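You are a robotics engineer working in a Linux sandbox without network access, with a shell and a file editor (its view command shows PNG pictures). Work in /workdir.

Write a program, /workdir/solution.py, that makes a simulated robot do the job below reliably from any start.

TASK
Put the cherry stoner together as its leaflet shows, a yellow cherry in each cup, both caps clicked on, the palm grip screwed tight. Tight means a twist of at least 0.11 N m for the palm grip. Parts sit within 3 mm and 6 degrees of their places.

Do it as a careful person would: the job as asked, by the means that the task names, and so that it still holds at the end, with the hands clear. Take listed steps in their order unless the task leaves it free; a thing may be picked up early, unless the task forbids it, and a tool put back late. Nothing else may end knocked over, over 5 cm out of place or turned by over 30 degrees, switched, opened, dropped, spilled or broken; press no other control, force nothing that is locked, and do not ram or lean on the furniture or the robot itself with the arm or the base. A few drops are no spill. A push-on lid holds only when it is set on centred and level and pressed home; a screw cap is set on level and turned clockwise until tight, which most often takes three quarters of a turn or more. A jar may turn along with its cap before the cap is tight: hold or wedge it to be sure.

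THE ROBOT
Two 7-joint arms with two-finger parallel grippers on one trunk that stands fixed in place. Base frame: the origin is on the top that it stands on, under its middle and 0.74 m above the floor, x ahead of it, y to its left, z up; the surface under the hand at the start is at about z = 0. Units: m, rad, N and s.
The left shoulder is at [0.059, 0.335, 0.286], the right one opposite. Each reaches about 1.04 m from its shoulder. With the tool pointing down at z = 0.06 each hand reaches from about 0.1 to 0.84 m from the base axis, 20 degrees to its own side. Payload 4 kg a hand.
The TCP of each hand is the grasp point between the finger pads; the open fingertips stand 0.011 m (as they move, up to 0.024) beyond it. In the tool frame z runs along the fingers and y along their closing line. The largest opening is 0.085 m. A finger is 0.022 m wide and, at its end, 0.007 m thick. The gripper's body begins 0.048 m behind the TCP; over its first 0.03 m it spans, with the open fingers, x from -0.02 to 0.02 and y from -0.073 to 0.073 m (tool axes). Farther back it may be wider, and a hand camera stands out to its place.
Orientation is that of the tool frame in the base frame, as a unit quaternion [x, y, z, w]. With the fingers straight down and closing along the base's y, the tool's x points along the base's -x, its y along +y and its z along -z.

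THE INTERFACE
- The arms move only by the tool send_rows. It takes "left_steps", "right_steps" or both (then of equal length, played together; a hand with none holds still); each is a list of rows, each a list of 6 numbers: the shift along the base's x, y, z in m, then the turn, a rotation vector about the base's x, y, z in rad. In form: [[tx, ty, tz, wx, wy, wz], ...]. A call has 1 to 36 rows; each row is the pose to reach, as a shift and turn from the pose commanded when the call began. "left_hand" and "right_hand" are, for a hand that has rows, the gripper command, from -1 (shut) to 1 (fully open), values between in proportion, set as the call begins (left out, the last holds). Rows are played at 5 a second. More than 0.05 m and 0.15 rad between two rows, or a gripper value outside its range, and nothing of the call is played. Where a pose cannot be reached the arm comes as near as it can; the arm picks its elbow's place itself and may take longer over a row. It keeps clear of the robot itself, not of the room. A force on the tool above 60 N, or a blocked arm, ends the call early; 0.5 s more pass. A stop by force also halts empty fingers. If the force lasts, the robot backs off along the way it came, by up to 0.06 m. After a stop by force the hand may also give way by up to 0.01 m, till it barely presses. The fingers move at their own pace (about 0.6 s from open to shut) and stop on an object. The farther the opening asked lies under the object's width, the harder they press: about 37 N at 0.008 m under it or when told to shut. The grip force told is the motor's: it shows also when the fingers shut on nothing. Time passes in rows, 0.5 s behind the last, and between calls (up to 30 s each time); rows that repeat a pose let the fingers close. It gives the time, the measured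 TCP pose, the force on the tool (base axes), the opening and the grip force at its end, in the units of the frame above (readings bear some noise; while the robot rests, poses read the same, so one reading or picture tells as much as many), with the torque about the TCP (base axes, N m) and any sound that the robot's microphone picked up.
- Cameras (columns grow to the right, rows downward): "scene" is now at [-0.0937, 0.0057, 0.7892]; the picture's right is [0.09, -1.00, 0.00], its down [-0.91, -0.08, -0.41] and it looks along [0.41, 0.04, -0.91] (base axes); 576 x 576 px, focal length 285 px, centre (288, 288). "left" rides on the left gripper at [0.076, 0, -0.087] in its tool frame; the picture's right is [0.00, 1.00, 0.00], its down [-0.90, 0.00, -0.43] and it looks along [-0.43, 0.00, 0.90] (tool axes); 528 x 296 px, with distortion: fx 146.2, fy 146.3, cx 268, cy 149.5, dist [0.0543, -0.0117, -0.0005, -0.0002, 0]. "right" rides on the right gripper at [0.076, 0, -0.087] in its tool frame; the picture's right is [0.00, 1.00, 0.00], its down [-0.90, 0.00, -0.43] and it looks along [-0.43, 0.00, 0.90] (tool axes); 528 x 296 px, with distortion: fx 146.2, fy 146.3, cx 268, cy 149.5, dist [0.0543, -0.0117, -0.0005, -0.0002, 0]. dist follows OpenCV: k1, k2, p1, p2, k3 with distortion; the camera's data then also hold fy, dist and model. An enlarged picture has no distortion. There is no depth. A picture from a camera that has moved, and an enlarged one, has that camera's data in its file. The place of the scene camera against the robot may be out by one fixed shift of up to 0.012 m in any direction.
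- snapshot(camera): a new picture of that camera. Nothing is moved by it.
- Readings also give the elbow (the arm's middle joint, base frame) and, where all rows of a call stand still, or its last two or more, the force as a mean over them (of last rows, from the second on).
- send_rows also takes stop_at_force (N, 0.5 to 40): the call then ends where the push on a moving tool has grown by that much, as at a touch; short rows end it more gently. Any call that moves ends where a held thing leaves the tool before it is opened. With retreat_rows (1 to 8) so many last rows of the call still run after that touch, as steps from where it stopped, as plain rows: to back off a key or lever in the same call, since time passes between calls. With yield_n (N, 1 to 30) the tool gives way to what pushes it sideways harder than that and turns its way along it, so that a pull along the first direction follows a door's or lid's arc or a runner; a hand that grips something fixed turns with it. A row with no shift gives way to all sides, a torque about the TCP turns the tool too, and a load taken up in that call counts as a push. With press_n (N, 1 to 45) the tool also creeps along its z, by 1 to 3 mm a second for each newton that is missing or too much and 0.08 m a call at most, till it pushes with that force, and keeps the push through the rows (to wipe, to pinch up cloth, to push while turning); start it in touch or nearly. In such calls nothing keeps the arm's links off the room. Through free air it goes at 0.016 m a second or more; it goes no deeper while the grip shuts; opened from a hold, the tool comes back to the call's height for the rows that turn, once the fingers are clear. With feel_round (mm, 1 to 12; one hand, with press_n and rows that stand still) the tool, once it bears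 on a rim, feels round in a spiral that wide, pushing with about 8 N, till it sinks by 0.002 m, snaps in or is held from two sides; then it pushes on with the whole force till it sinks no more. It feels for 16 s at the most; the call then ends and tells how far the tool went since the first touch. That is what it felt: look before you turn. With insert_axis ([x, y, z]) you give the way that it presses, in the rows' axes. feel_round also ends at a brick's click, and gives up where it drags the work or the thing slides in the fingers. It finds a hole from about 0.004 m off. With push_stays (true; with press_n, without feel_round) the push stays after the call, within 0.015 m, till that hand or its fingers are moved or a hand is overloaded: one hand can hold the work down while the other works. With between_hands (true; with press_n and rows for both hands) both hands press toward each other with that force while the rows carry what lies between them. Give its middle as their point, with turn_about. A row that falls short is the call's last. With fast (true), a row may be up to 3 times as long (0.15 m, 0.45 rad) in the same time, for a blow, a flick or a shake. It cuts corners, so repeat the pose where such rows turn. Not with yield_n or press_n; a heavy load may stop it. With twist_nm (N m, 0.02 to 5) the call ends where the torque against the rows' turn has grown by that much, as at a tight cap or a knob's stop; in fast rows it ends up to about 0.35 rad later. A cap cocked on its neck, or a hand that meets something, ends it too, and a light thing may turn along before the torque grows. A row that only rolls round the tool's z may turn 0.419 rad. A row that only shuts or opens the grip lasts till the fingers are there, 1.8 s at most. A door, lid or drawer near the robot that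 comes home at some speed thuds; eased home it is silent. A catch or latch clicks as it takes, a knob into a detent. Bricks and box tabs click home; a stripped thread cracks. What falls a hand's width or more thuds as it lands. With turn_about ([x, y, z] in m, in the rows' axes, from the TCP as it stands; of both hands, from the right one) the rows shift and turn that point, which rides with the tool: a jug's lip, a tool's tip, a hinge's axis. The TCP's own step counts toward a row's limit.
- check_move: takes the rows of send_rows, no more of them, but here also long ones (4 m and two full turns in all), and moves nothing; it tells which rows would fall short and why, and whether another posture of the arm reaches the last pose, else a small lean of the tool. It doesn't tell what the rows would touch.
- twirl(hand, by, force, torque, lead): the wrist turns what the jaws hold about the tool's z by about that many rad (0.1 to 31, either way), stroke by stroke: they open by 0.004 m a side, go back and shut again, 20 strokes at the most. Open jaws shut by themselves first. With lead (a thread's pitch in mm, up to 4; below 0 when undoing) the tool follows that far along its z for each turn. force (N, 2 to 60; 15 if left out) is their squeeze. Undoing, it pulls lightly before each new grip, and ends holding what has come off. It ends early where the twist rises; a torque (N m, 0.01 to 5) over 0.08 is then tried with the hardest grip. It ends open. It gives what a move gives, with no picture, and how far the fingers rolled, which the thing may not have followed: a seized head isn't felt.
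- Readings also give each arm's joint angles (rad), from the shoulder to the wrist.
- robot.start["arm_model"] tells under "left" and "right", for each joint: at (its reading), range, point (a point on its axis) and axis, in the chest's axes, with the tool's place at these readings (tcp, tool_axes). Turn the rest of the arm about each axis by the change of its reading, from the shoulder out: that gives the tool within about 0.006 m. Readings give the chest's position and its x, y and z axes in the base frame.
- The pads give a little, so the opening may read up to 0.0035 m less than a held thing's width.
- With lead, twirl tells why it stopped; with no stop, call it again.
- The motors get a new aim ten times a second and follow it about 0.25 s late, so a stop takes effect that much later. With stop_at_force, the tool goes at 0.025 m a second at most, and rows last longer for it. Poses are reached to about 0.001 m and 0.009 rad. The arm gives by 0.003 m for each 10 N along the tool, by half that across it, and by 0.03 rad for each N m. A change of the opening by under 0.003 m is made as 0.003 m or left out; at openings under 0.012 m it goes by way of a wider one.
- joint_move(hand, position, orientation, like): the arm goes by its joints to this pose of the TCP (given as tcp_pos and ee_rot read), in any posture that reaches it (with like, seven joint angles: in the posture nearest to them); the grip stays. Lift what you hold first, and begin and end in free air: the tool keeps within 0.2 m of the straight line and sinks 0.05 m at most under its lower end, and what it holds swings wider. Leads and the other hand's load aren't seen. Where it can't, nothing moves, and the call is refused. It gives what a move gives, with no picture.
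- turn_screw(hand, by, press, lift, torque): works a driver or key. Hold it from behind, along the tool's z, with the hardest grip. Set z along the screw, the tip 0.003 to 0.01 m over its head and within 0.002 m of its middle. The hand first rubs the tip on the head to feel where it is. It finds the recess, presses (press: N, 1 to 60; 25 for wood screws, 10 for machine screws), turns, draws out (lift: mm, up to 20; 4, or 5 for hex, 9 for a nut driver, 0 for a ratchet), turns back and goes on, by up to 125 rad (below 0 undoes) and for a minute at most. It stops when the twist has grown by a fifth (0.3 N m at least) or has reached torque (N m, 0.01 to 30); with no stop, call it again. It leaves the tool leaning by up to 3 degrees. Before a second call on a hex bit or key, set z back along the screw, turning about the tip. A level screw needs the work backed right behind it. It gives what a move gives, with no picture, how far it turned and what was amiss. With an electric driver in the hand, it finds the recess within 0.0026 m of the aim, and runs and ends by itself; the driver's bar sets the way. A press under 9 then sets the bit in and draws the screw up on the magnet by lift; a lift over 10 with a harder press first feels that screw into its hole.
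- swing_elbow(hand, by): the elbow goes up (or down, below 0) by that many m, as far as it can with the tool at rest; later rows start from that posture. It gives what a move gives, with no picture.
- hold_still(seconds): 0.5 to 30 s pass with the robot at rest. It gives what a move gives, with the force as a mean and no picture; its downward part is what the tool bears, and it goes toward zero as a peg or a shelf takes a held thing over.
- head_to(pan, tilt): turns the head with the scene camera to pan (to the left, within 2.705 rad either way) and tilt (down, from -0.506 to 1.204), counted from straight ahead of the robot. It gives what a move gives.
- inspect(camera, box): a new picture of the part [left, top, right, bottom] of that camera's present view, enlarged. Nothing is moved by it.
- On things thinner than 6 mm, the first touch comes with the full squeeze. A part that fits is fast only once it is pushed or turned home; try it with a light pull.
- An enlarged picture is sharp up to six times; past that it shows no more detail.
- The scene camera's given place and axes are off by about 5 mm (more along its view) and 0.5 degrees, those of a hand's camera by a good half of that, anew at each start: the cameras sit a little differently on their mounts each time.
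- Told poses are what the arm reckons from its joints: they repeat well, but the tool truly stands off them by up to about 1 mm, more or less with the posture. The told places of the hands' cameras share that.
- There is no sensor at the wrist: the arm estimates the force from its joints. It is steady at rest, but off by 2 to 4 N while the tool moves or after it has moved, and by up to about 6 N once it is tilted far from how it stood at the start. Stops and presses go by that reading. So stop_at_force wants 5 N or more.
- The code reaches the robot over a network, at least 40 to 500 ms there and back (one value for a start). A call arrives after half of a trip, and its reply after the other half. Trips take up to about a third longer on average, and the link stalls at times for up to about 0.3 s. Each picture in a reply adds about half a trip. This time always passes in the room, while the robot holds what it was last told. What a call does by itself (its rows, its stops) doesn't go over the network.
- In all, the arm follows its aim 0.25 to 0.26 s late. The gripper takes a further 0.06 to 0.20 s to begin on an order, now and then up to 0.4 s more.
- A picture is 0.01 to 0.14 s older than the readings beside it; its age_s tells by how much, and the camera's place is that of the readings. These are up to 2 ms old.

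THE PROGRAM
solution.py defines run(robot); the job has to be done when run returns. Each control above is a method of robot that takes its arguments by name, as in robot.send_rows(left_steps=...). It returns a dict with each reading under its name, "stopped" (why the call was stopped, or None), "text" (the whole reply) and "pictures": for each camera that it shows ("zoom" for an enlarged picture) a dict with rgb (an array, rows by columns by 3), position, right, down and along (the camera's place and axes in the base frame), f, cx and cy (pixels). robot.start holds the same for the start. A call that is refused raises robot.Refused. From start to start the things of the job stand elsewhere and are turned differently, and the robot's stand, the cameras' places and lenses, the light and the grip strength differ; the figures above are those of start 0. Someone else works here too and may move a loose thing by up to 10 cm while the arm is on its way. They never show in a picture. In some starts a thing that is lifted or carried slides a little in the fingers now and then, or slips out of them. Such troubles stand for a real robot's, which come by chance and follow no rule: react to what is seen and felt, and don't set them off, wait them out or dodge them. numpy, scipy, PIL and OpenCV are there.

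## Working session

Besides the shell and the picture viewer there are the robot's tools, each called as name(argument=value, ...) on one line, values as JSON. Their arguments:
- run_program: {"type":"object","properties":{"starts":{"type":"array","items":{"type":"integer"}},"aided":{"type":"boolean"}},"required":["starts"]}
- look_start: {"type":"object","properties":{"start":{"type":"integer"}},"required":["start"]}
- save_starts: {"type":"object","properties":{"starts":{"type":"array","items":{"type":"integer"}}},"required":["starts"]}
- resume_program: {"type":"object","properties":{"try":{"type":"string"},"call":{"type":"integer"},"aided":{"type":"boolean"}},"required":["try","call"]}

Start 0 reads:
clock: 0.0
left_tcp_pos: [0.4257, 0.1735, 0.2559]
left_ee_rot: [0.0, 1.0, 0.0, 0.0]
left_contact_force: [0.0, 0.0, 0.0]
left_wrist_torque: [0.0, 0.0, 0.0]
left_finger_gap: 0.0851
left_grip_force: 0.2
left_joint angles: [-0.169, 0.363, -0.777, 1.7, 0.272, 1.19, 2.464]
left_elbow: [0.202, 0.3619, 0.6812]
right_tcp_pos: [0.4303, -0.1621, 0.3003]
right_ee_rot: [0.001, 1.0, 0.0, 0.0]
right_contact_force: [0.0, 0.0, 0.0]
right_wrist_torque: [0.0, 0.0, 0.0]
right_finger_gap: 0.0851
right_grip_force: 0.0
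right_joint angles: [-0.15, 0.344, -0.791, 1.574, 0.248, 1.328, 2.47]
right_elbow: [0.1949, -0.3581, 0.6829]
chest position: [0.0, 0.0, 0.2859]
chest axes: [[1.0, 0.0, 0.0], [0.0, 1.0, 0.0], [0.0, 0.0, 1.0]]
head pan, tilt: [0.086, 1.143]
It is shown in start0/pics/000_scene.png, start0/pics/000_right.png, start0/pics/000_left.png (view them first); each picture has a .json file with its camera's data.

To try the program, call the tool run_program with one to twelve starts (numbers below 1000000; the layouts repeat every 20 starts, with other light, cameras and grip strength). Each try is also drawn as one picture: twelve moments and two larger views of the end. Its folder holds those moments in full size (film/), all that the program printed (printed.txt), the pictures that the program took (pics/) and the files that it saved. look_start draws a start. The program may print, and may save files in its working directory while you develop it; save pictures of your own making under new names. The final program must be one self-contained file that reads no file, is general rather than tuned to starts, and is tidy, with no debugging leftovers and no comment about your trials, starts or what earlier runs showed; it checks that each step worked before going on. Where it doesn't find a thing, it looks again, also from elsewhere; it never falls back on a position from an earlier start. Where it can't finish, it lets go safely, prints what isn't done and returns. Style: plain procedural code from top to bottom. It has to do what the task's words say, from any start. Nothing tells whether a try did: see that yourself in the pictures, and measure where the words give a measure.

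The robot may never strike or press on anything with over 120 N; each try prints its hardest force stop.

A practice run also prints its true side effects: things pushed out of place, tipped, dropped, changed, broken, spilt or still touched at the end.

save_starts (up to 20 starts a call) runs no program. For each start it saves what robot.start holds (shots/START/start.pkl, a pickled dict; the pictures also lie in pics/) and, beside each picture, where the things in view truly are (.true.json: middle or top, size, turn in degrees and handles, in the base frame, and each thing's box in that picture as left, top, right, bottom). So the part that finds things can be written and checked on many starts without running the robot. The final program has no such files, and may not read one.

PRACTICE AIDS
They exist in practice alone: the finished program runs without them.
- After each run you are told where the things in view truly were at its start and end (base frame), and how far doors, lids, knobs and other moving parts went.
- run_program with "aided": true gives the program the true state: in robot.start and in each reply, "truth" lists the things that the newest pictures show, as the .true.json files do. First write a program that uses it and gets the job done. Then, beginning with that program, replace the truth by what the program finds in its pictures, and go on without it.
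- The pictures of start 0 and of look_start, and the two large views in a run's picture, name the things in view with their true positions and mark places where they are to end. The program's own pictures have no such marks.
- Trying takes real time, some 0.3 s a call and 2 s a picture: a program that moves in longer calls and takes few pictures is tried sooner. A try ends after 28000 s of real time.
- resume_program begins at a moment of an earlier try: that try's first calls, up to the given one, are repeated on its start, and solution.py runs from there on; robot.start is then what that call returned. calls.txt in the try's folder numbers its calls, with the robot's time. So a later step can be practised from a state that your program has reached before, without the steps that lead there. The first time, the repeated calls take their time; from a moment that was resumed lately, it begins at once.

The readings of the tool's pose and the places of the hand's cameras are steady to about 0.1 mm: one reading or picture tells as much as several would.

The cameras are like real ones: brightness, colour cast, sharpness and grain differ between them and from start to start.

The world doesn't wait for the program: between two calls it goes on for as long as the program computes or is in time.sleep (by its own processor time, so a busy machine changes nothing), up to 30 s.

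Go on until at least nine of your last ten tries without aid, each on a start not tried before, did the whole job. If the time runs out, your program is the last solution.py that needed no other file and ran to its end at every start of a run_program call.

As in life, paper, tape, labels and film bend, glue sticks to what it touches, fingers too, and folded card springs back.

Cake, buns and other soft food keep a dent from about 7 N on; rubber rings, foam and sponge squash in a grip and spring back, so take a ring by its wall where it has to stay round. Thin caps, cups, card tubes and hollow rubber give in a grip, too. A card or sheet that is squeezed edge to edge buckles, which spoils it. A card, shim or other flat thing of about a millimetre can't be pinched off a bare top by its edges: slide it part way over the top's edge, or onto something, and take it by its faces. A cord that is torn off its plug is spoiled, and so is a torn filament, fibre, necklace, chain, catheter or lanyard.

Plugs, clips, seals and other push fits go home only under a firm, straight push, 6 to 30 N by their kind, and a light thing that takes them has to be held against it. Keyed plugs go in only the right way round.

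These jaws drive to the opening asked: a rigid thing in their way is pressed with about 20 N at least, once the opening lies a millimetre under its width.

```bash
cd /workdir; ls -laR . | head -60; cat start0/pics/*.json; nproc; python3 -V; pip list 2>/dev/null | head -50
```

```text
.:
total 16
drwxr-xr-x  4 agent agent 4096 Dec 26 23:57 .
drwxr-xr-x 22 root  root  4096 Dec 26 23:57 ..
drwxr-xr-x  2 agent agent 4096 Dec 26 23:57 pics
drwxr-xr-x  3 agent agent 4096 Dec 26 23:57 start0

./pics:
total 8
drwxr-xr-x 2 agent agent 4096 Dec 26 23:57 .
drwxr-xr-x 4 agent agent 4096 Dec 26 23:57 ..

./start0:
total 12
drwxr-xr-x 3 agent agent 4096 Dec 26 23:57 .
drwxr-xr-x 4 agent agent 4096 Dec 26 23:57 ..
drwxr-xr-x 2 agent agent 4096 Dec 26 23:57 pics

./start0/pics:
total 992
drwxr-xr-x 2 agent agent   4096 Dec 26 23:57 .
drwxr-xr-x 3 agent agent   4096 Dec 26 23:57 ..
-rw-r--r-- 1 agent agent    276 Jan  1  1970 000_left.json
-rw-r--r-- 1 agent agent 257037 Jan  1  1970 000_left.png
-rw-r--r-- 1 agent agent    276 Jan  1  1970 000_right.json
-rw-r--r-- 1 agent agent 236607 Jan  1  1970 000_right.png
-rw-r--r-- 1 agent agent    199 Jan  1  1970 000_scene.json
-rw-r--r-- 1 agent agent 496446 Jan  1  1970 000_scene.png
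{"position": [0.3496, 0.1728, 0.3436], "right": [0.0004, 1.0, -0.0014], "down": [0.9021, 0.0003, 0.4315], "along": [0.4315, -0.0014, -0.9021], "f": 146.2, "cx": 268.0, "cy": 149.5, "fy": 146.3, "dist": [0.0543, -0.0117, -0.0005, -0.0002, 0], "model": "radial", "age_s": 0.026}{"position": [0.3541, -0.162, 0.3862], "right": [0.0013, 1.0, -0.001], "down": [0.9021, -0.0007, 0.4315], "along": [0.4315, -0.0015, -0.9021], "f": 146.2, "cx": 268.0, "cy": 149.5, "fy": 146.3, "dist": [0.0543, -0.0117, -0.0005, -0.0002, 0], "model": "radial", "age_s": 0.018}{"position": [-0.0937, 0.0057, 0.7892], "right": [0.0854, -0.9963, 0.0], "down": [-0.9066, -0.0777, -0.4148], "along": [0.4132, 0.0354, -0.9099], "f": 284.9, "cx": 288.0, "cy": 288.0, "age_s": 0.038}2
Python 3.13.15
```

View /workdir/start0/pics/000_scene.png

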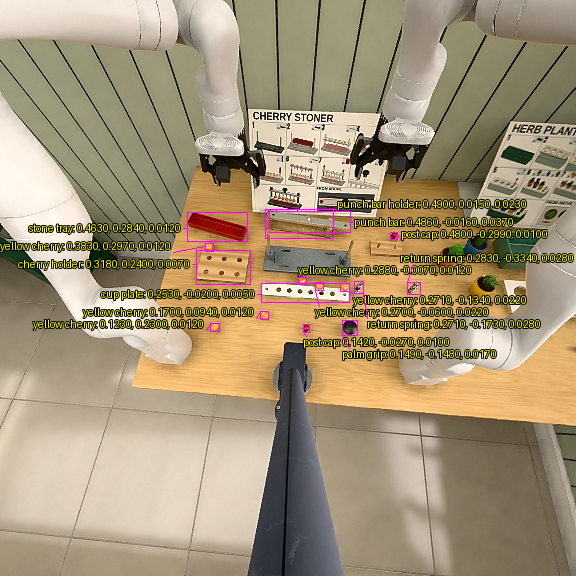

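View /workdir/start0/pics/000_right.png

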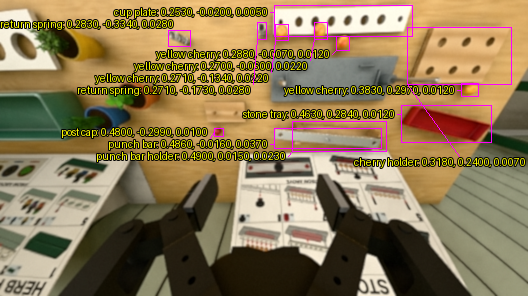

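View /workdir/start0/pics/000_left.png

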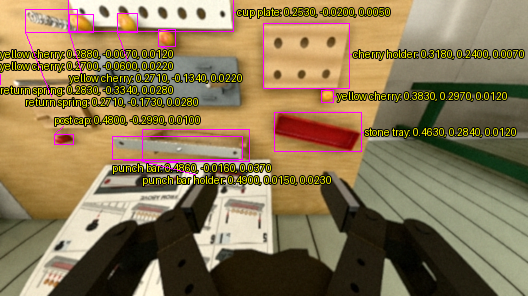

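save_starts(starts=[0,1,2,3,4,5,6,7,8,9,10,11,12,13,14,15,16,17,18,19])

```text
shots/0: start.pkl, pics/000_scene.true.json, pics/000_right.true.json, pics/000_left.true.json
shots/1: start.pkl, pics/000_scene.true.json, pics/000_right.true.json, pics/000_left.true.json
shots/2: start.pkl, pics/000_scene.true.json, pics/000_right.true.json, pics/000_left.true.json
shots/3: start.pkl, pics/000_scene.true.json, pics/000_right.true.json, pics/000_left.true.json
shots/4: start.pkl, pics/000_scene.true.json, pics/000_right.true.json, pics/000_left.true.json
shots/5: start.pkl, pics/000_scene.true.json, pics/000_right.true.json, pics/000_left.true.json
shots/6: start.pkl, pics/000_scene.true.json, pics/000_right.true.json, pics/000_left.true.json
shots/7: start.pkl, pics/000_scene.true.json, pics/000_right.true.json, pics/000_left.true.json
shots/8: start.pkl, pics/000_scene.true.json, pics/000_right.true.json, pics/000_left.true.json
shots/9: start.pkl, pics/000_scene.true.json, pics/000_right.true.json, pics/000_left.true.json
shots/10: start.pkl, pics/000_scene.true.json, pics/000_right.true.json, pics/000_left.true.json
shots/11: start.pkl, pics/000_scene.true.json, pics/000_right.true.json, pics/000_left.true.json
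shots/12: start.pkl, pics/000_scene.true.json, pics/000_right.true.json, pics/000_left.true.json
shots/13: start.pkl, pics/000_scene.true.json, pics/000_right.true.json, pics/000_left.true.json
shots/14: start.pkl, pics/000_scene.true.json, pics/000_right.true.json, pics/000_left.true.json
shots/15: start.pkl, pics/000_scene.true.json, pics/000_right.true.json, pics/000_left.true.json
shots/16: start.pkl, pics/000_scene.true.json, pics/000_right.true.json, pics/000_left.true.json
shots/17: start.pkl, pics/000_scene.true.json, pics/000_right.true.json, pics/000_left.true.json
shots/18: start.pkl, pics/000_scene.true.json, pics/000_right.true.json, pics/000_left.true.json
shots/19: start.pkl, pics/000_scene.true.json, pics/000_right.true.json, pics/000_left.true.json
```

```bash
cd /workdir; cat > solution.py <<'EOF'
import numpy as np
from PIL import Image
def run(robot):
    s = robot.start
    for k,v in s.items():
        if k not in ('pictures',): print(k, v)
    for i,b in enumerate([[245,100,385,240],[248,108,320,180],[310,108,382,180],[248,150,320,222],[310,150,382,222],[180,195,320,335],[250,195,390,335],[330,200,470,340]]):
        r = robot.inspect(camera='scene', box=b)
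        print(r['text'])
        print({k:(v if k!='rgb' else v.shape) for k,v in r['pictures']['zoom'].items()})
EOF
```

```text
(no output)
```

run_program(starts=[0], aided=true)

```text
start 0: the program ran to its end; ended at 3 s after 8 calls; force stops 0; side effects: none; picture: runs/002_start0/film.png
truly, at the start (base frame, m): stone tray middle [0.463, 0.284, 0.012], turned -103.0 degrees; cup plate middle [0.253, -0.02, 0.005], turned -90.0 degrees; yellow cherry middle [0.288, -0.007, 0.012], turned -93.0 degrees; yellow cherry middle [0.383, 0.297, 0.012], turned -138.0 degrees; yellow cherry middle [0.27, -0.06, 0.022], turned 40.0 degrees; yellow cherry middle [0.123, 0.23, 0.012], turned 119.0 degrees; yellow cherry middle [0.271, -0.134, 0.022], turned 75.0 degrees; yellow cherry middle [0.17, 0.094, 0.012], turned -156.0 degrees; return spring middle [0.283, -0.334, 0.028], turned -68.0 degrees; return spring middle [0.271, -0.173, 0.028], turned -133.0 degrees; punch bar middle [0.486, -0.016, 0.037], turned 84.0 degrees; post cap middle [0.142, -0.027, 0.01], turned -132.0 degrees; post cap middle [0.48, -0.299, 0.01], turned 25.0 degrees; palm grip middle [0.149, -0.148, 0.017], turned 62.0 degrees; cherry holder middle [0.318, 0.24, 0.007], turned -90.0 degrees; punch bar holder middle [0.49, 0.015, 0.023], turned -96.0 degrees
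truly, at the end (base frame, m): stone tray middle [0.463, 0.284, 0.012], turned -103.0 degrees; cup plate middle [0.253, -0.02, 0.005], turned -90.0 degrees; yellow cherry middle [0.288, -0.007, 0.012], turned -93.0 degrees; yellow cherry middle [0.383, 0.297, 0.012], turned -138.0 degrees; yellow cherry middle [0.27, -0.06, 0.022], turned 40.0 degrees; yellow cherry middle [0.123, 0.23, 0.012], turned 119.0 degrees; yellow cherry middle [0.271, -0.134, 0.022], turned 75.0 degrees; yellow cherry middle [0.17, 0.094, 0.012], turned -156.0 degrees; return spring middle [0.283, -0.334, 0.028], turned -68.0 degrees; return spring middle [0.271, -0.173, 0.028], turned -133.0 degrees; punch bar middle [0.486, -0.016, 0.037], turned 84.0 degrees; post cap middle [0.142, -0.027, 0.01], turned -132.0 degrees; post cap middle [0.48, -0.299, 0.01], turned 25.0 degrees; palm grip middle [0.149, -0.148, 0.017], turned 62.0 degrees; cherry holder middle [0.318, 0.24, 0.007], turned -90.0 degrees; punch bar holder middle [0.49, 0.015, 0.023], turned -96.0 degrees
11, 1.0, 0.0008], [-0.0001, 0.0008, -1.0]]}}
4.11 times; it has an f, cx and cy of its own
{'position': array([-0.0937,  0.0057,  0.7892]), 'right': array([ 0.0854, -0.9963,  0.    ]), 'down': array([-0.9066, -0.0777, -0.4148]), 'along': array([ 0.4132,  0.0354, -0.9099]), 'f': 1172.2, 'cx': 176.9, 'cy': 773.5, 'age_s': 0.021, 'rgb': (576, 576, 3)}
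8.00 times; it has an f, cx and cy of its own
{'position': array([-0.0937,  0.0057,  0.7892]), 'right': array([ 0.0854, -0.9963,  0.    ]), 'down': array([-0.9066, -0.0777, -0.4148]), 'along': array([ 0.4132,  0.0354, -0.9099]), 'f': 2279.2, 'cx': 320.0, 'cy': 1440.0, 'age_s': 0.015, 'rgb': (576, 576, 3)}
8.00 times; it has an f, cx and cy of its own
{'position': array([-0.0937,  0.0057,  0.7892]), 'right': array([ 0.0854, -0.9963,  0.    ]), 'down': array([-0.9066, -0.0777, -0.4148]), 'along': array([ 0.4132,  0.0354, -0.9099]), 'f': 2279.2, 'cx': -176.0, 'cy': 1440.0, 'age_s': 0.028, 'rgb': (576, 576, 3)}
8.00 times; it has an f, cx and cy of its own
{'position': array([-0.0937,  0.0057,  0.7892]), 'right': array([ 0.0854, -0.9963,  0.    ]), 'down': array([-0.9066, -0.0777, -0.4148]), 'along': array([ 0.4132,  0.0354, -0.9099]), 'f': 2279.2, 'cx': 320.0, 'cy': 1104.0, 'age_s': 0.031, 'rgb': (576, 576, 3)}
8.00 times; it has an f, cx and cy of its own
{'position': array([-0.0937,  0.0057,  0.7892]), 'right': array([ 0.0854, -0.9963,  0.    ]), 'down': array([-0.9066, -0.0777, -0.4148]), 'along': array([ 0.4132,  0.0354, -0.9099]), 'f': 2279.2, 'cx': -176.0, 'cy': 1104.0, 'age_s': 0.025, 'rgb': (576, 576, 3)}
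4.11 times; it has an f, cx and cy of its own
{'position': array([-0.0937,  0.0057,  0.7892]), 'right': array([ 0.0854, -0.9963,  0.    ]), 'down': array([-0.9066, -0.0777, -0.4148]), 'along': array([ 0.4132,  0.0354, -0.9099]), 'f': 1172.2, 'cx': 444.3, 'cy': 382.6, 'age_s': 0.018, 'rgb': (576, 576, 3)}
4.11 times; it has an f, cx and cy of its own
{'position': array([-0.0937,  0.0057,  0.7892]), 'right': array([ 0.0854, -0.9963,  0.    ]), 'down': array([-0.9066, -0.0777, -0.4148]), 'along': array([ 0.4132,  0.0354, -0.9099]), 'f': 1172.2, 'cx': 156.3, 'cy': 382.6, 'age_s': 0.025, 'rgb': (576, 576, 3)}
4.11 times; it has an f, cx and cy of its own
{'position': array([-0.0937,  0.0057,  0.7892]), 'right': array([ 0.0854, -0.9963,  0.    ]), 'down': array([-0.9066, -0.0777, -0.4148]), 'along': array([ 0.4132,  0.0354, -0.9099]), 'f': 1172.2, 'cx': -172.8, 'cy': 362.1, 'age_s': 0.042, 'rgb': (576, 576, 3)}
```

```bash
cd /workdir; ls -R runs | head -50; cat runs/002_start0/printed.txt | cut -c1-3000; cat shots/0/pics/000_scene.true.json
```

```text
runs:
002_start0

runs/002_start0:
calls.txt
film
film.png
pics
printed.txt
solution.py

runs/002_start0/film:
00_0s.png
01_0s.png
02_0s.png
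03_0s.png
04_0s.png
05_0s.png
06_3s.png
07_3s.png
08_3s.png
09_3s.png
10_3s.png
11_3s.png

runs/002_start0/pics:
000_left.json
000_left.png
000_right.json
000_right.png
000_scene.json
000_scene.png
001_zoom.json
001_zoom.png
002_zoom.json
002_zoom.png
003_zoom.json
003_zoom.png
004_zoom.json
004_zoom.png
005_zoom.json
005_zoom.png
006_zoom.json
006_zoom.png
007_zoom.json
007_zoom.png
008_zoom.json
008_zoom.png
stopped None
text clock: 0.0
left_tcp_pos: [0.4257, 0.1735, 0.2559]
left_ee_rot: [0.0, 1.0, 0.0, 0.0]
left_contact_force: [0.0, 0.0, 0.0]
left_wrist_torque: [0.0, 0.0, 0.0]
left_finger_gap: 0.0851
left_grip_force: 0.2
left_joint angles: [-0.169, 0.363, -0.777, 1.7, 0.272, 1.19, 2.464]
left_elbow: [0.202, 0.3619, 0.6812]
right_tcp_pos: [0.4303, -0.1621, 0.3003]
right_ee_rot: [0.001, 1.0, 0.0, 0.0]
right_contact_force: [0.0, 0.0, 0.0]
right_wrist_torque: [0.0, 0.0, 0.0]
right_finger_gap: 0.0851
right_grip_force: 0.0
right_joint angles: [-0.15, 0.344, -0.791, 1.574, 0.248, 1.328, 2.47]
right_elbow: [0.1949, -0.3581, 0.6829]
chest position: [0.0, 0.0, 0.2859]
chest axes: [[1.0, 0.0, 0.0], [0.0, 1.0, 0.0], [0.0, 0.0, 1.0]]
head pan, tilt: [0.086, 1.143]
clock 0.0
left_tcp_pos [0.4257, 0.1735, 0.2559]
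left_ee_rot [0.0, 1.0, 0.0, 0.0]
left_contact_force [0.0, 0.0, 0.0]
left_wrist_torque [0.0, 0.0, 0.0]
left_finger_gap 0.0851
left_grip_force 0.2
left_joint angles [-0.169, 0.363, -0.777, 1.7, 0.272, 1.19, 2.464]
left_elbow [0.202, 0.3619, 0.6812]
right_tcp_pos [0.4303, -0.1621, 0.3003]
right_ee_rot [0.001, 1.0, 0.0, 0.0]
right_contact_force [0.0, 0.0, 0.0]
right_wrist_torque [0.0, 0.0, 0.0]
right_finger_gap 0.0851
right_grip_force 0.0
right_joint angles [-0.15, 0.344, -0.791, 1.574, 0.248, 1.328, 2.47]
right_elbow [0.1949, -0.3581, 0.6829]
chest position [0.0, 0.0, 0.2859]
chest axes [[1.0, 0.0, 0.0], [0.0, 1.0, 0.0], [0.0, 0.0, 1.0]]
head pan, tilt [0.086, 1.143]
truth [{'name': 'stone tray', 'centre': [0.463, 0.284, 0.012], 'size': [0.194, 0.048, 0.024], 'yaw': -103.0, 'tilt': 0, 'foot_top_z': [0.0, 0.024]}, {'name': 'cup plate', 'centre': [0.253, -0.02, 0.005], 'size': [0.26, 0.038, 0.01], 'yaw': -90.0, 'tilt': 0, 'foot_top_z': [0.0, 0.01]}, {'name': 'yellow cherry', 'centre': [0.288, -0.007, 0.012], 'size': [0.024, 0.024, 0.024], 'yaw': -93.0, 'tilt': 0, 'foot_top_z': [0.0, 0.024]}, {'name': 'yellow cherry', 'centre': [0.383, 0.297, 0.012], 'size': [0.024, 0.024, 0.024], 'yaw': -138.0, 'tilt': 0, 'foot_top_z': [0.0, 0.024]}, {'name': 'yellow cherry', 'centre': [0.27, -0.06, 0.022], 'size': [0.024, 0.024, 0.024], 'yaw': 40.0, 'tilt': 0, 'foot_top_z': [0.01, 0.034]}, {'name': 'yellow cherry', 'centre': [0.123, 0.23, 0.012], 'size': [0.024, 0.024, 0.024], 'yaw': 119.0, 'tilt': 0, 'foot_top_z': [0.0, 0.024]}, {'name': 'yellow cherry', 'centre': [0.271, -0.134, 0.022], 'size': [0.024, 0.024, 0.024], 'yaw': 75.0, 'tilt': 0, 'foot_top_z': [0.01, 0.034]}, {'name': 'yellow cherry', 'centre': [0.17, 0.094, 0.012], 'size': [0.024, 0.024, 0.024], 'yaw': -156.0, 'tilt': 0, 'foot_top_z':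 [0.0, 0.024]}, {'name': 'return spring', 'centre': [0.283, -0.334, 0.028], 'size': [0.014, 0.014, 0.056], 'yaw': -68.0, 'tilt': 0, 'foot_top_z': [0.0, 0.056]}, {'name': 'return spring', 'centre': [0.271, -0.173, 0.028], 'size': [0.014, 0.014, 0.056], 'yaw': -133.0, 'tilt': 0, 'foot_top_z': [0.0, 0.056]}, {'name': 'punch bar', 'centre': [0.486, -0.016, 0.037], 'size': [0.26, 0.024, 0.054], 'yaw': 84.0, 'tilt': 0, 'foot_top_z': [0.01, 0.064]}, {'name': 'post cap', 'centre': [0.142, -0.027, 0.01], 'size': [0.018, 0.018, 0.02], 'yaw': -132.0, 'tilt': 0, 'foot_top_z': [0.0, 0.021]}, {'name': 'post cap', 'centre': [0.48, -0.299, 0.01], 'size': [0.018, 0.018, 0.02], 'yaw': 25.0, 'tilt': 0, 'foot_top_z': [0.0, 0.021]}, {'name': 'palm grip', 'centre': [0.149, -0.148, 0.017], 'size': [0.04, 0.04, 0.034], 'yaw': 62.0, 'tilt': 0, 'foot_top_z': [0.0, 0.034]}, {'name': 'cherry holder', 'centre': [0.318, 0.24, 0.007], 'size': [0.15, 0.1, 0.013], 'yaw': -90.0, 'tilt': 0, 'foot_top_z': [0.0, 0.013]}, {'name': 'punch bar holder', 'centre': [0.49, 0.015, 0.023], 'size': [0.22, 0.044, 0.046], 'yaw': -96.0, 'tilt': 0, 'foot_top_z': [0.0, 0.046]}]
arm_model {'left': {'at': [-0.16982, 0.36303, -0.77754, 1.7003, 0.27192, 1.19014, 2.4644], 'range': [[-3.05433, 3.05433], [-2.19911, 2.19911], [-3.05433, 3.05433], [0.03491, 2.53073], [-3.05433, 3.05433], [-2.04204, 2.04204], [-3.05433, 3.05433]], 'point': [[0.06, 0.33, -0.1283], [0.0591, 0.3353, 0.0], [0.1316, 0.3542, 0.1967], [0.2019, 0.3616, 0.395], [0.3493, 0.2352, 0.3191], [0.4259, 0.1734, 0.2797], [0.4258, 0.1734, 0.1123]], 'axis': [[0.0, 0.0, -1.0], [-0.169, 0.9856, 0.0], [0.3499, 0.06, 0.9349], [0.5259, 0.8132, -0.2491], [0.7235, -0.5817, -0.3717], [0.6267, 0.7793, 0.0003], [0.0001, 0.0003, -1.0]], 'slides': [False, False, False, False, False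, False, False], 'tcp': [0.4258, 0.1734, -0.0298], 'tool_axes': [[-1.0, 0.0001, -0.0001], [0.0001, 1.0, 0.0003], [0.0001, 0.0003, -1.0]]}, 'right': {'at': [-0.14975, 0.34383, -0.79029, 1.57341, 0.24853, 1.32837, 2.46947], 'range': [[-3.05433, 3.05433], [-2.19911, 2.19911], [-3.05433, 3.05433], [0.03491, 2.53073], [-3.05433, 3.05433], [-2.04204, 2.04204], [-3.05433, 3.05433]], 'point': [[0.06, -0.33, -0.1283], [0.0592, -0.3353, 0.0], [0.1284, -0.3522, 0.1981], [0.195, -0.3577, 0.3977], [0.3499, -0.2268, 0.3493], [0.4303, -0.1627, 0.3239], [0.4302, -0.1624, 0.1564]], 'axis': [[0.0, 0.0, 1.0], [0.1492, 0.9888, 0.0], [-0.3333, 0.0503, -0.9415], [-0.5564, 0.7956, 0.2395], [-0.7602, -0.6038, 0.2397], [-0.6218, 0.7832, 0.0007], [0.0001, -0.0008, 1.0]], 'slides': [False, False, False, False, False, False, False], 'tcp': [0.4301, -0.1623, 0.0144], 'tool_axes': [[-1.0, 0.0011, 0.0001], [0.0011, 1.0, 0.0008], [-0.0001, 0.0008, -1.0]]}}
4.11 times; it has an f, cx and cy of its own
{'position': array([-0.0937,  0.0057,  0.7892]), 'right': array([ 0.0854, -0.9963,  0.    ]), 'down': array([-0.9066, -0.0777, -0.4148]), 'along': array([ 0.4132,  0.0354, -0.9099]), 'f': 1172.2, 'cx': 176.9, 'cy': 773.5, 'age_s': 0.021, 'rgb': (576, 576, 3)}
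8.00 times; it has an f, cx and cy of its own
{'position': array([-0.0937,  0.0057,  0.7892]), 'right': array([ 0.0854, -0.9963,  0.    ]), 'down': array([-0.9066, -0.0777, -0.4148]), 'along': array([ 0.4132,  0.0354, -0.9099]), 'f': 2279.2, 'cx': 320.0, 'cy': 1440.0, 'age_s': 0.015, 'rgb': (576, 576, 3)}
8.00 times; it has an f, cx and cy of its own
{'position': array([-0.0937,  0.0057,  0.7892]), 'right': array([ 0.0854, -0.9963,  0.    ]), 'down': array([-0.9066, -0.0777, -0.4148]), 'along': array([ 0.4132,  0.0354, -0.9099]), 'f': 2279.2, 'cx': -176.0, 'cy': 1440.0, 'age_s': 0.028, 'rgb': (576, 576, 3)}
8.00 times; it has an f, cx and cy of its own
{'position': array([-0.0937,  0.0057,  0.7892]), 'right': array([ 0.0854, -0.9963,  0.    ]), 'down': array([-0.9066, -0.0777, -0.4148]), 'along': array([ 0.4132,  0.0354, -0.9099]), 'f': 2279.2, 'cx': 320.0, 'cy': 1104.0, 'age_s': 0.031, 'rgb': (576, 576, 3)}
8.00 times; it has an f, cx and cy of its own
{'position': array([-0.0937,  0.0057,  0.7892]), 'right': array([ 0.0854, -0.9963,  0.    ]), 'down': array([-0.9066, -0.0777, -0.4148]), 'along': array([ 0.4132,  0.0354, -0.9099]), 'f': 2279.2, 'cx': -176.0, 'cy': 1104.0, 'age_s': 0.025, 'rgb': (576, 576, 3)}
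4.11 times; it has an f, cx and cy of its own
{'position': array([-0.0937,  0.0057,  0.7892]), 'right': array([ 0.0854, -0.9963,  0.    ]), 'down': array([-0.9066, -0.0777, -0.4148]), 'along': array([ 0.4132,  0.0354, -0.9099]), 'f': 1172.2, 'cx': 444.3, 'cy': 382.6, 'age_s': 0.018, 'rgb': (576, 576, 3)}
4.11 times; it has an f, cx and cy of its own
{'position': array([-0.0937,  0.0057,  0.7892]), 'right': array([ 0.0854, -0.9963,  0.    ]), 'down': array([-0.9066, -0.0777, -0.4148]), 'along': array([ 0.4132,  0.0354, -0.9099]), 'f': 1172.2, 'cx': 156.3, 'cy': 382.6, 'age_s': 0.025, 'rgb': (576, 576, 3)}
4.11 times; it has an f, cx and cy of its own
{'position': array([-0.0937,  0.0057,  0.7892]), 'right': array([ 0.0854, -0.9963,  0.    ]), 'down': array([-0.9066, -0.0777, -0.4148]), 'along': array([ 0.4132,  0.0354, -0.9099]), 'f': 1172.2, 'cx': -172.8, 'cy': 362.1, 'age_s': 0.042, 'rgb': (576, 576, 3)}
{"time_s": 0.0, "things": [{"name": "stone tray", "centre": [0.463, 0.284, 0.012], "size": [0.194, 0.048, 0.024], "yaw": -103.0, "tilt": 0, "foot_top_z": [0.0, 0.024], "box": [187, 212, 247, 241]}, {"name": "cup plate", "centre": [0.253, -0.02, 0.005], "size": [0.26, 0.038, 0.01], "yaw": -90.0, "tilt": 0, "foot_top_z": [0.0, 0.01], "box": [261, 283, 349, 302]}, {"name": "yellow cherry", "centre": [0.288, -0.007, 0.012], "size": [0.024, 0.024, 0.024], "yaw": -93.0, "tilt": 0, "foot_top_z": [0.0, 0.024], "box": [298, 277, 306, 284]}, {"name": "yellow cherry", "centre": [0.383, 0.297, 0.012], "size": [0.024, 0.024, 0.024], "yaw": -138.0, "tilt": 0, "foot_top_z": [0.0, 0.024], "box": [205, 243, 213, 251]}, {"name": "yellow cherry", "centre": [0.27, -0.06, 0.022], "size": [0.024, 0.024, 0.024], "yaw": 40.0, "tilt": 0, "foot_top_z": [0.01, 0.034], "box": [315, 282, 323, 290]},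 {"name": "yellow cherry", "centre": [0.123, 0.23, 0.012], "size": [0.024, 0.024, 0.024], "yaw": 119.0, "tilt": 0, "foot_top_z": [0.0, 0.024], "box": [210, 323, 219, 331]}, {"name": "yellow cherry", "centre": [0.271, -0.134, 0.022], "size": [0.024, 0.024, 0.024], "yaw": 75.0, "tilt": 0, "foot_top_z": [0.01, 0.034], "box": [340, 283, 349, 291]}, {"name": "yellow cherry", "centre": [0.17, 0.094, 0.012], "size": [0.024, 0.024, 0.024], "yaw": -156.0, "tilt": 0, "foot_top_z": [0.0, 0.024], "box": [260, 311, 268, 319]}, {"name": "return spring", "centre": [0.283, -0.334, 0.028], "size": [0.014, 0.014, 0.056], "yaw": -68.0, "tilt": 0, "foot_top_z": [0.0, 0.056], "box": [407, 282, 420, 294]}, {"name": "return spring", "centre": [0.271, -0.173, 0.028], "size": [0.014, 0.014, 0.056], "yaw": -133.0, "tilt": 0, "foot_top_z": [0.0, 0.056], "box": [354, 281, 363, 293]}, {"name": "punch bar", "centre": [0.486, -0.016, 0.037], "size": [0.26, 0.024, 0.054], "yaw": 84.0, "tilt": 0, "foot_top_z": [0.01, 0.064], "box": [269, 211, 350, 232]}, {"name": "post cap", "centre": [0.142, -0.027, 0.01], "size": [0.018, 0.018, 0.02], "yaw": -132.0, "tilt": 0, "foot_top_z": [0.0, 0.021], "box": [303, 324, 309, 332]}, {"name": "post cap", "centre": [0.48, -0.299, 0.01], "size": [0.018, 0.018, 0.02], "yaw": 25.0, "tilt": 0, "foot_top_z": [0.0, 0.021], "box": [390, 232, 397, 239]}, {"name": "palm grip", "centre": [0.149, -0.148, 0.017], "size": [0.04, 0.04, 0.034], "yaw": 62.0, "tilt": 0, "foot_top_z": [0.0, 0.034], "box": [342, 320, 357, 335]}, {"name": "cherry holder", "centre": [0.318, 0.24, 0.007], "size": [0.15, 0.1, 0.013], "yaw": -90.0, "tilt": 0, "foot_top_z": [0.0, 0.013], "box": [196, 250, 250, 284]}, {"name": "punch bar holder", "centre": [0.49, 0.015, 0.023], "size": [0.22, 0.044, 0.046], "yaw":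 -96.0, "tilt": 0, "foot_top_z": [0.0, 0.046], "box": [265, 209, 333, 238]}]}
```

View /workdir/runs/002_start0/film.png

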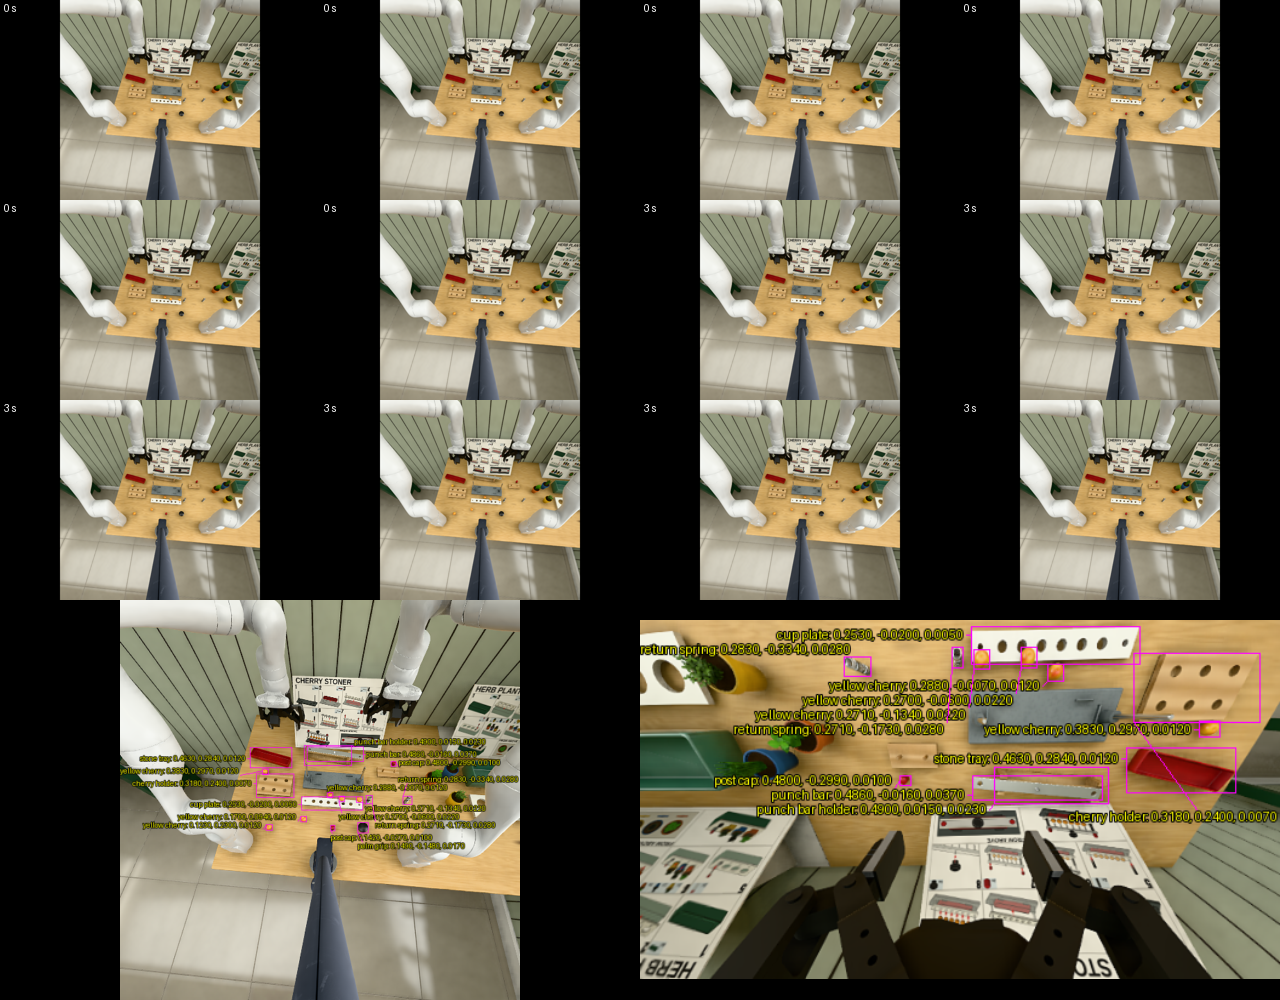

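```bash
cd /workdir; cat > mont.py <<'EOF'
import sys
from PIL import Image, ImageDraw
def mont(files, out, cols=2, scale=1.0, label=True):
    ims=[Image.open(f).convert('RGB') for f in files]
    ims=[i.resize((int(i.width*scale),int(i.height*scale)),Image.LANCZOS) for i in ims]
    w=max(i.width for i in ims); h=max(i.height for i in ims)
    rows=(len(ims)+cols-1)//cols
    M=Image.new('RGB',(w*cols,h*rows))
    for k,i in enumerate(ims):
        if label:
            ImageDraw.Draw(i).text((3,3),'/'.join(files[k].split('/')[-3:]).replace('pics/',''),fill=(255,0,255))
        M.paste(i,((k%cols)*w,(k//cols)*h))
    M.save(out)
if __name__=='__main__':
    mont(sys.argv[4:], sys.argv[1], int(sys.argv[2]), float(sys.argv[3]))
EOF
P=runs/002_start0/pics; python3 mont.py /tmp/a.png 2 1 $P/00[2-5]_zoom.png; python3 mont.py /tmp/b.png 2 1 $P/001_zoom.png $P/00[6-8]_zoom.png
```

```text
(no output)
```

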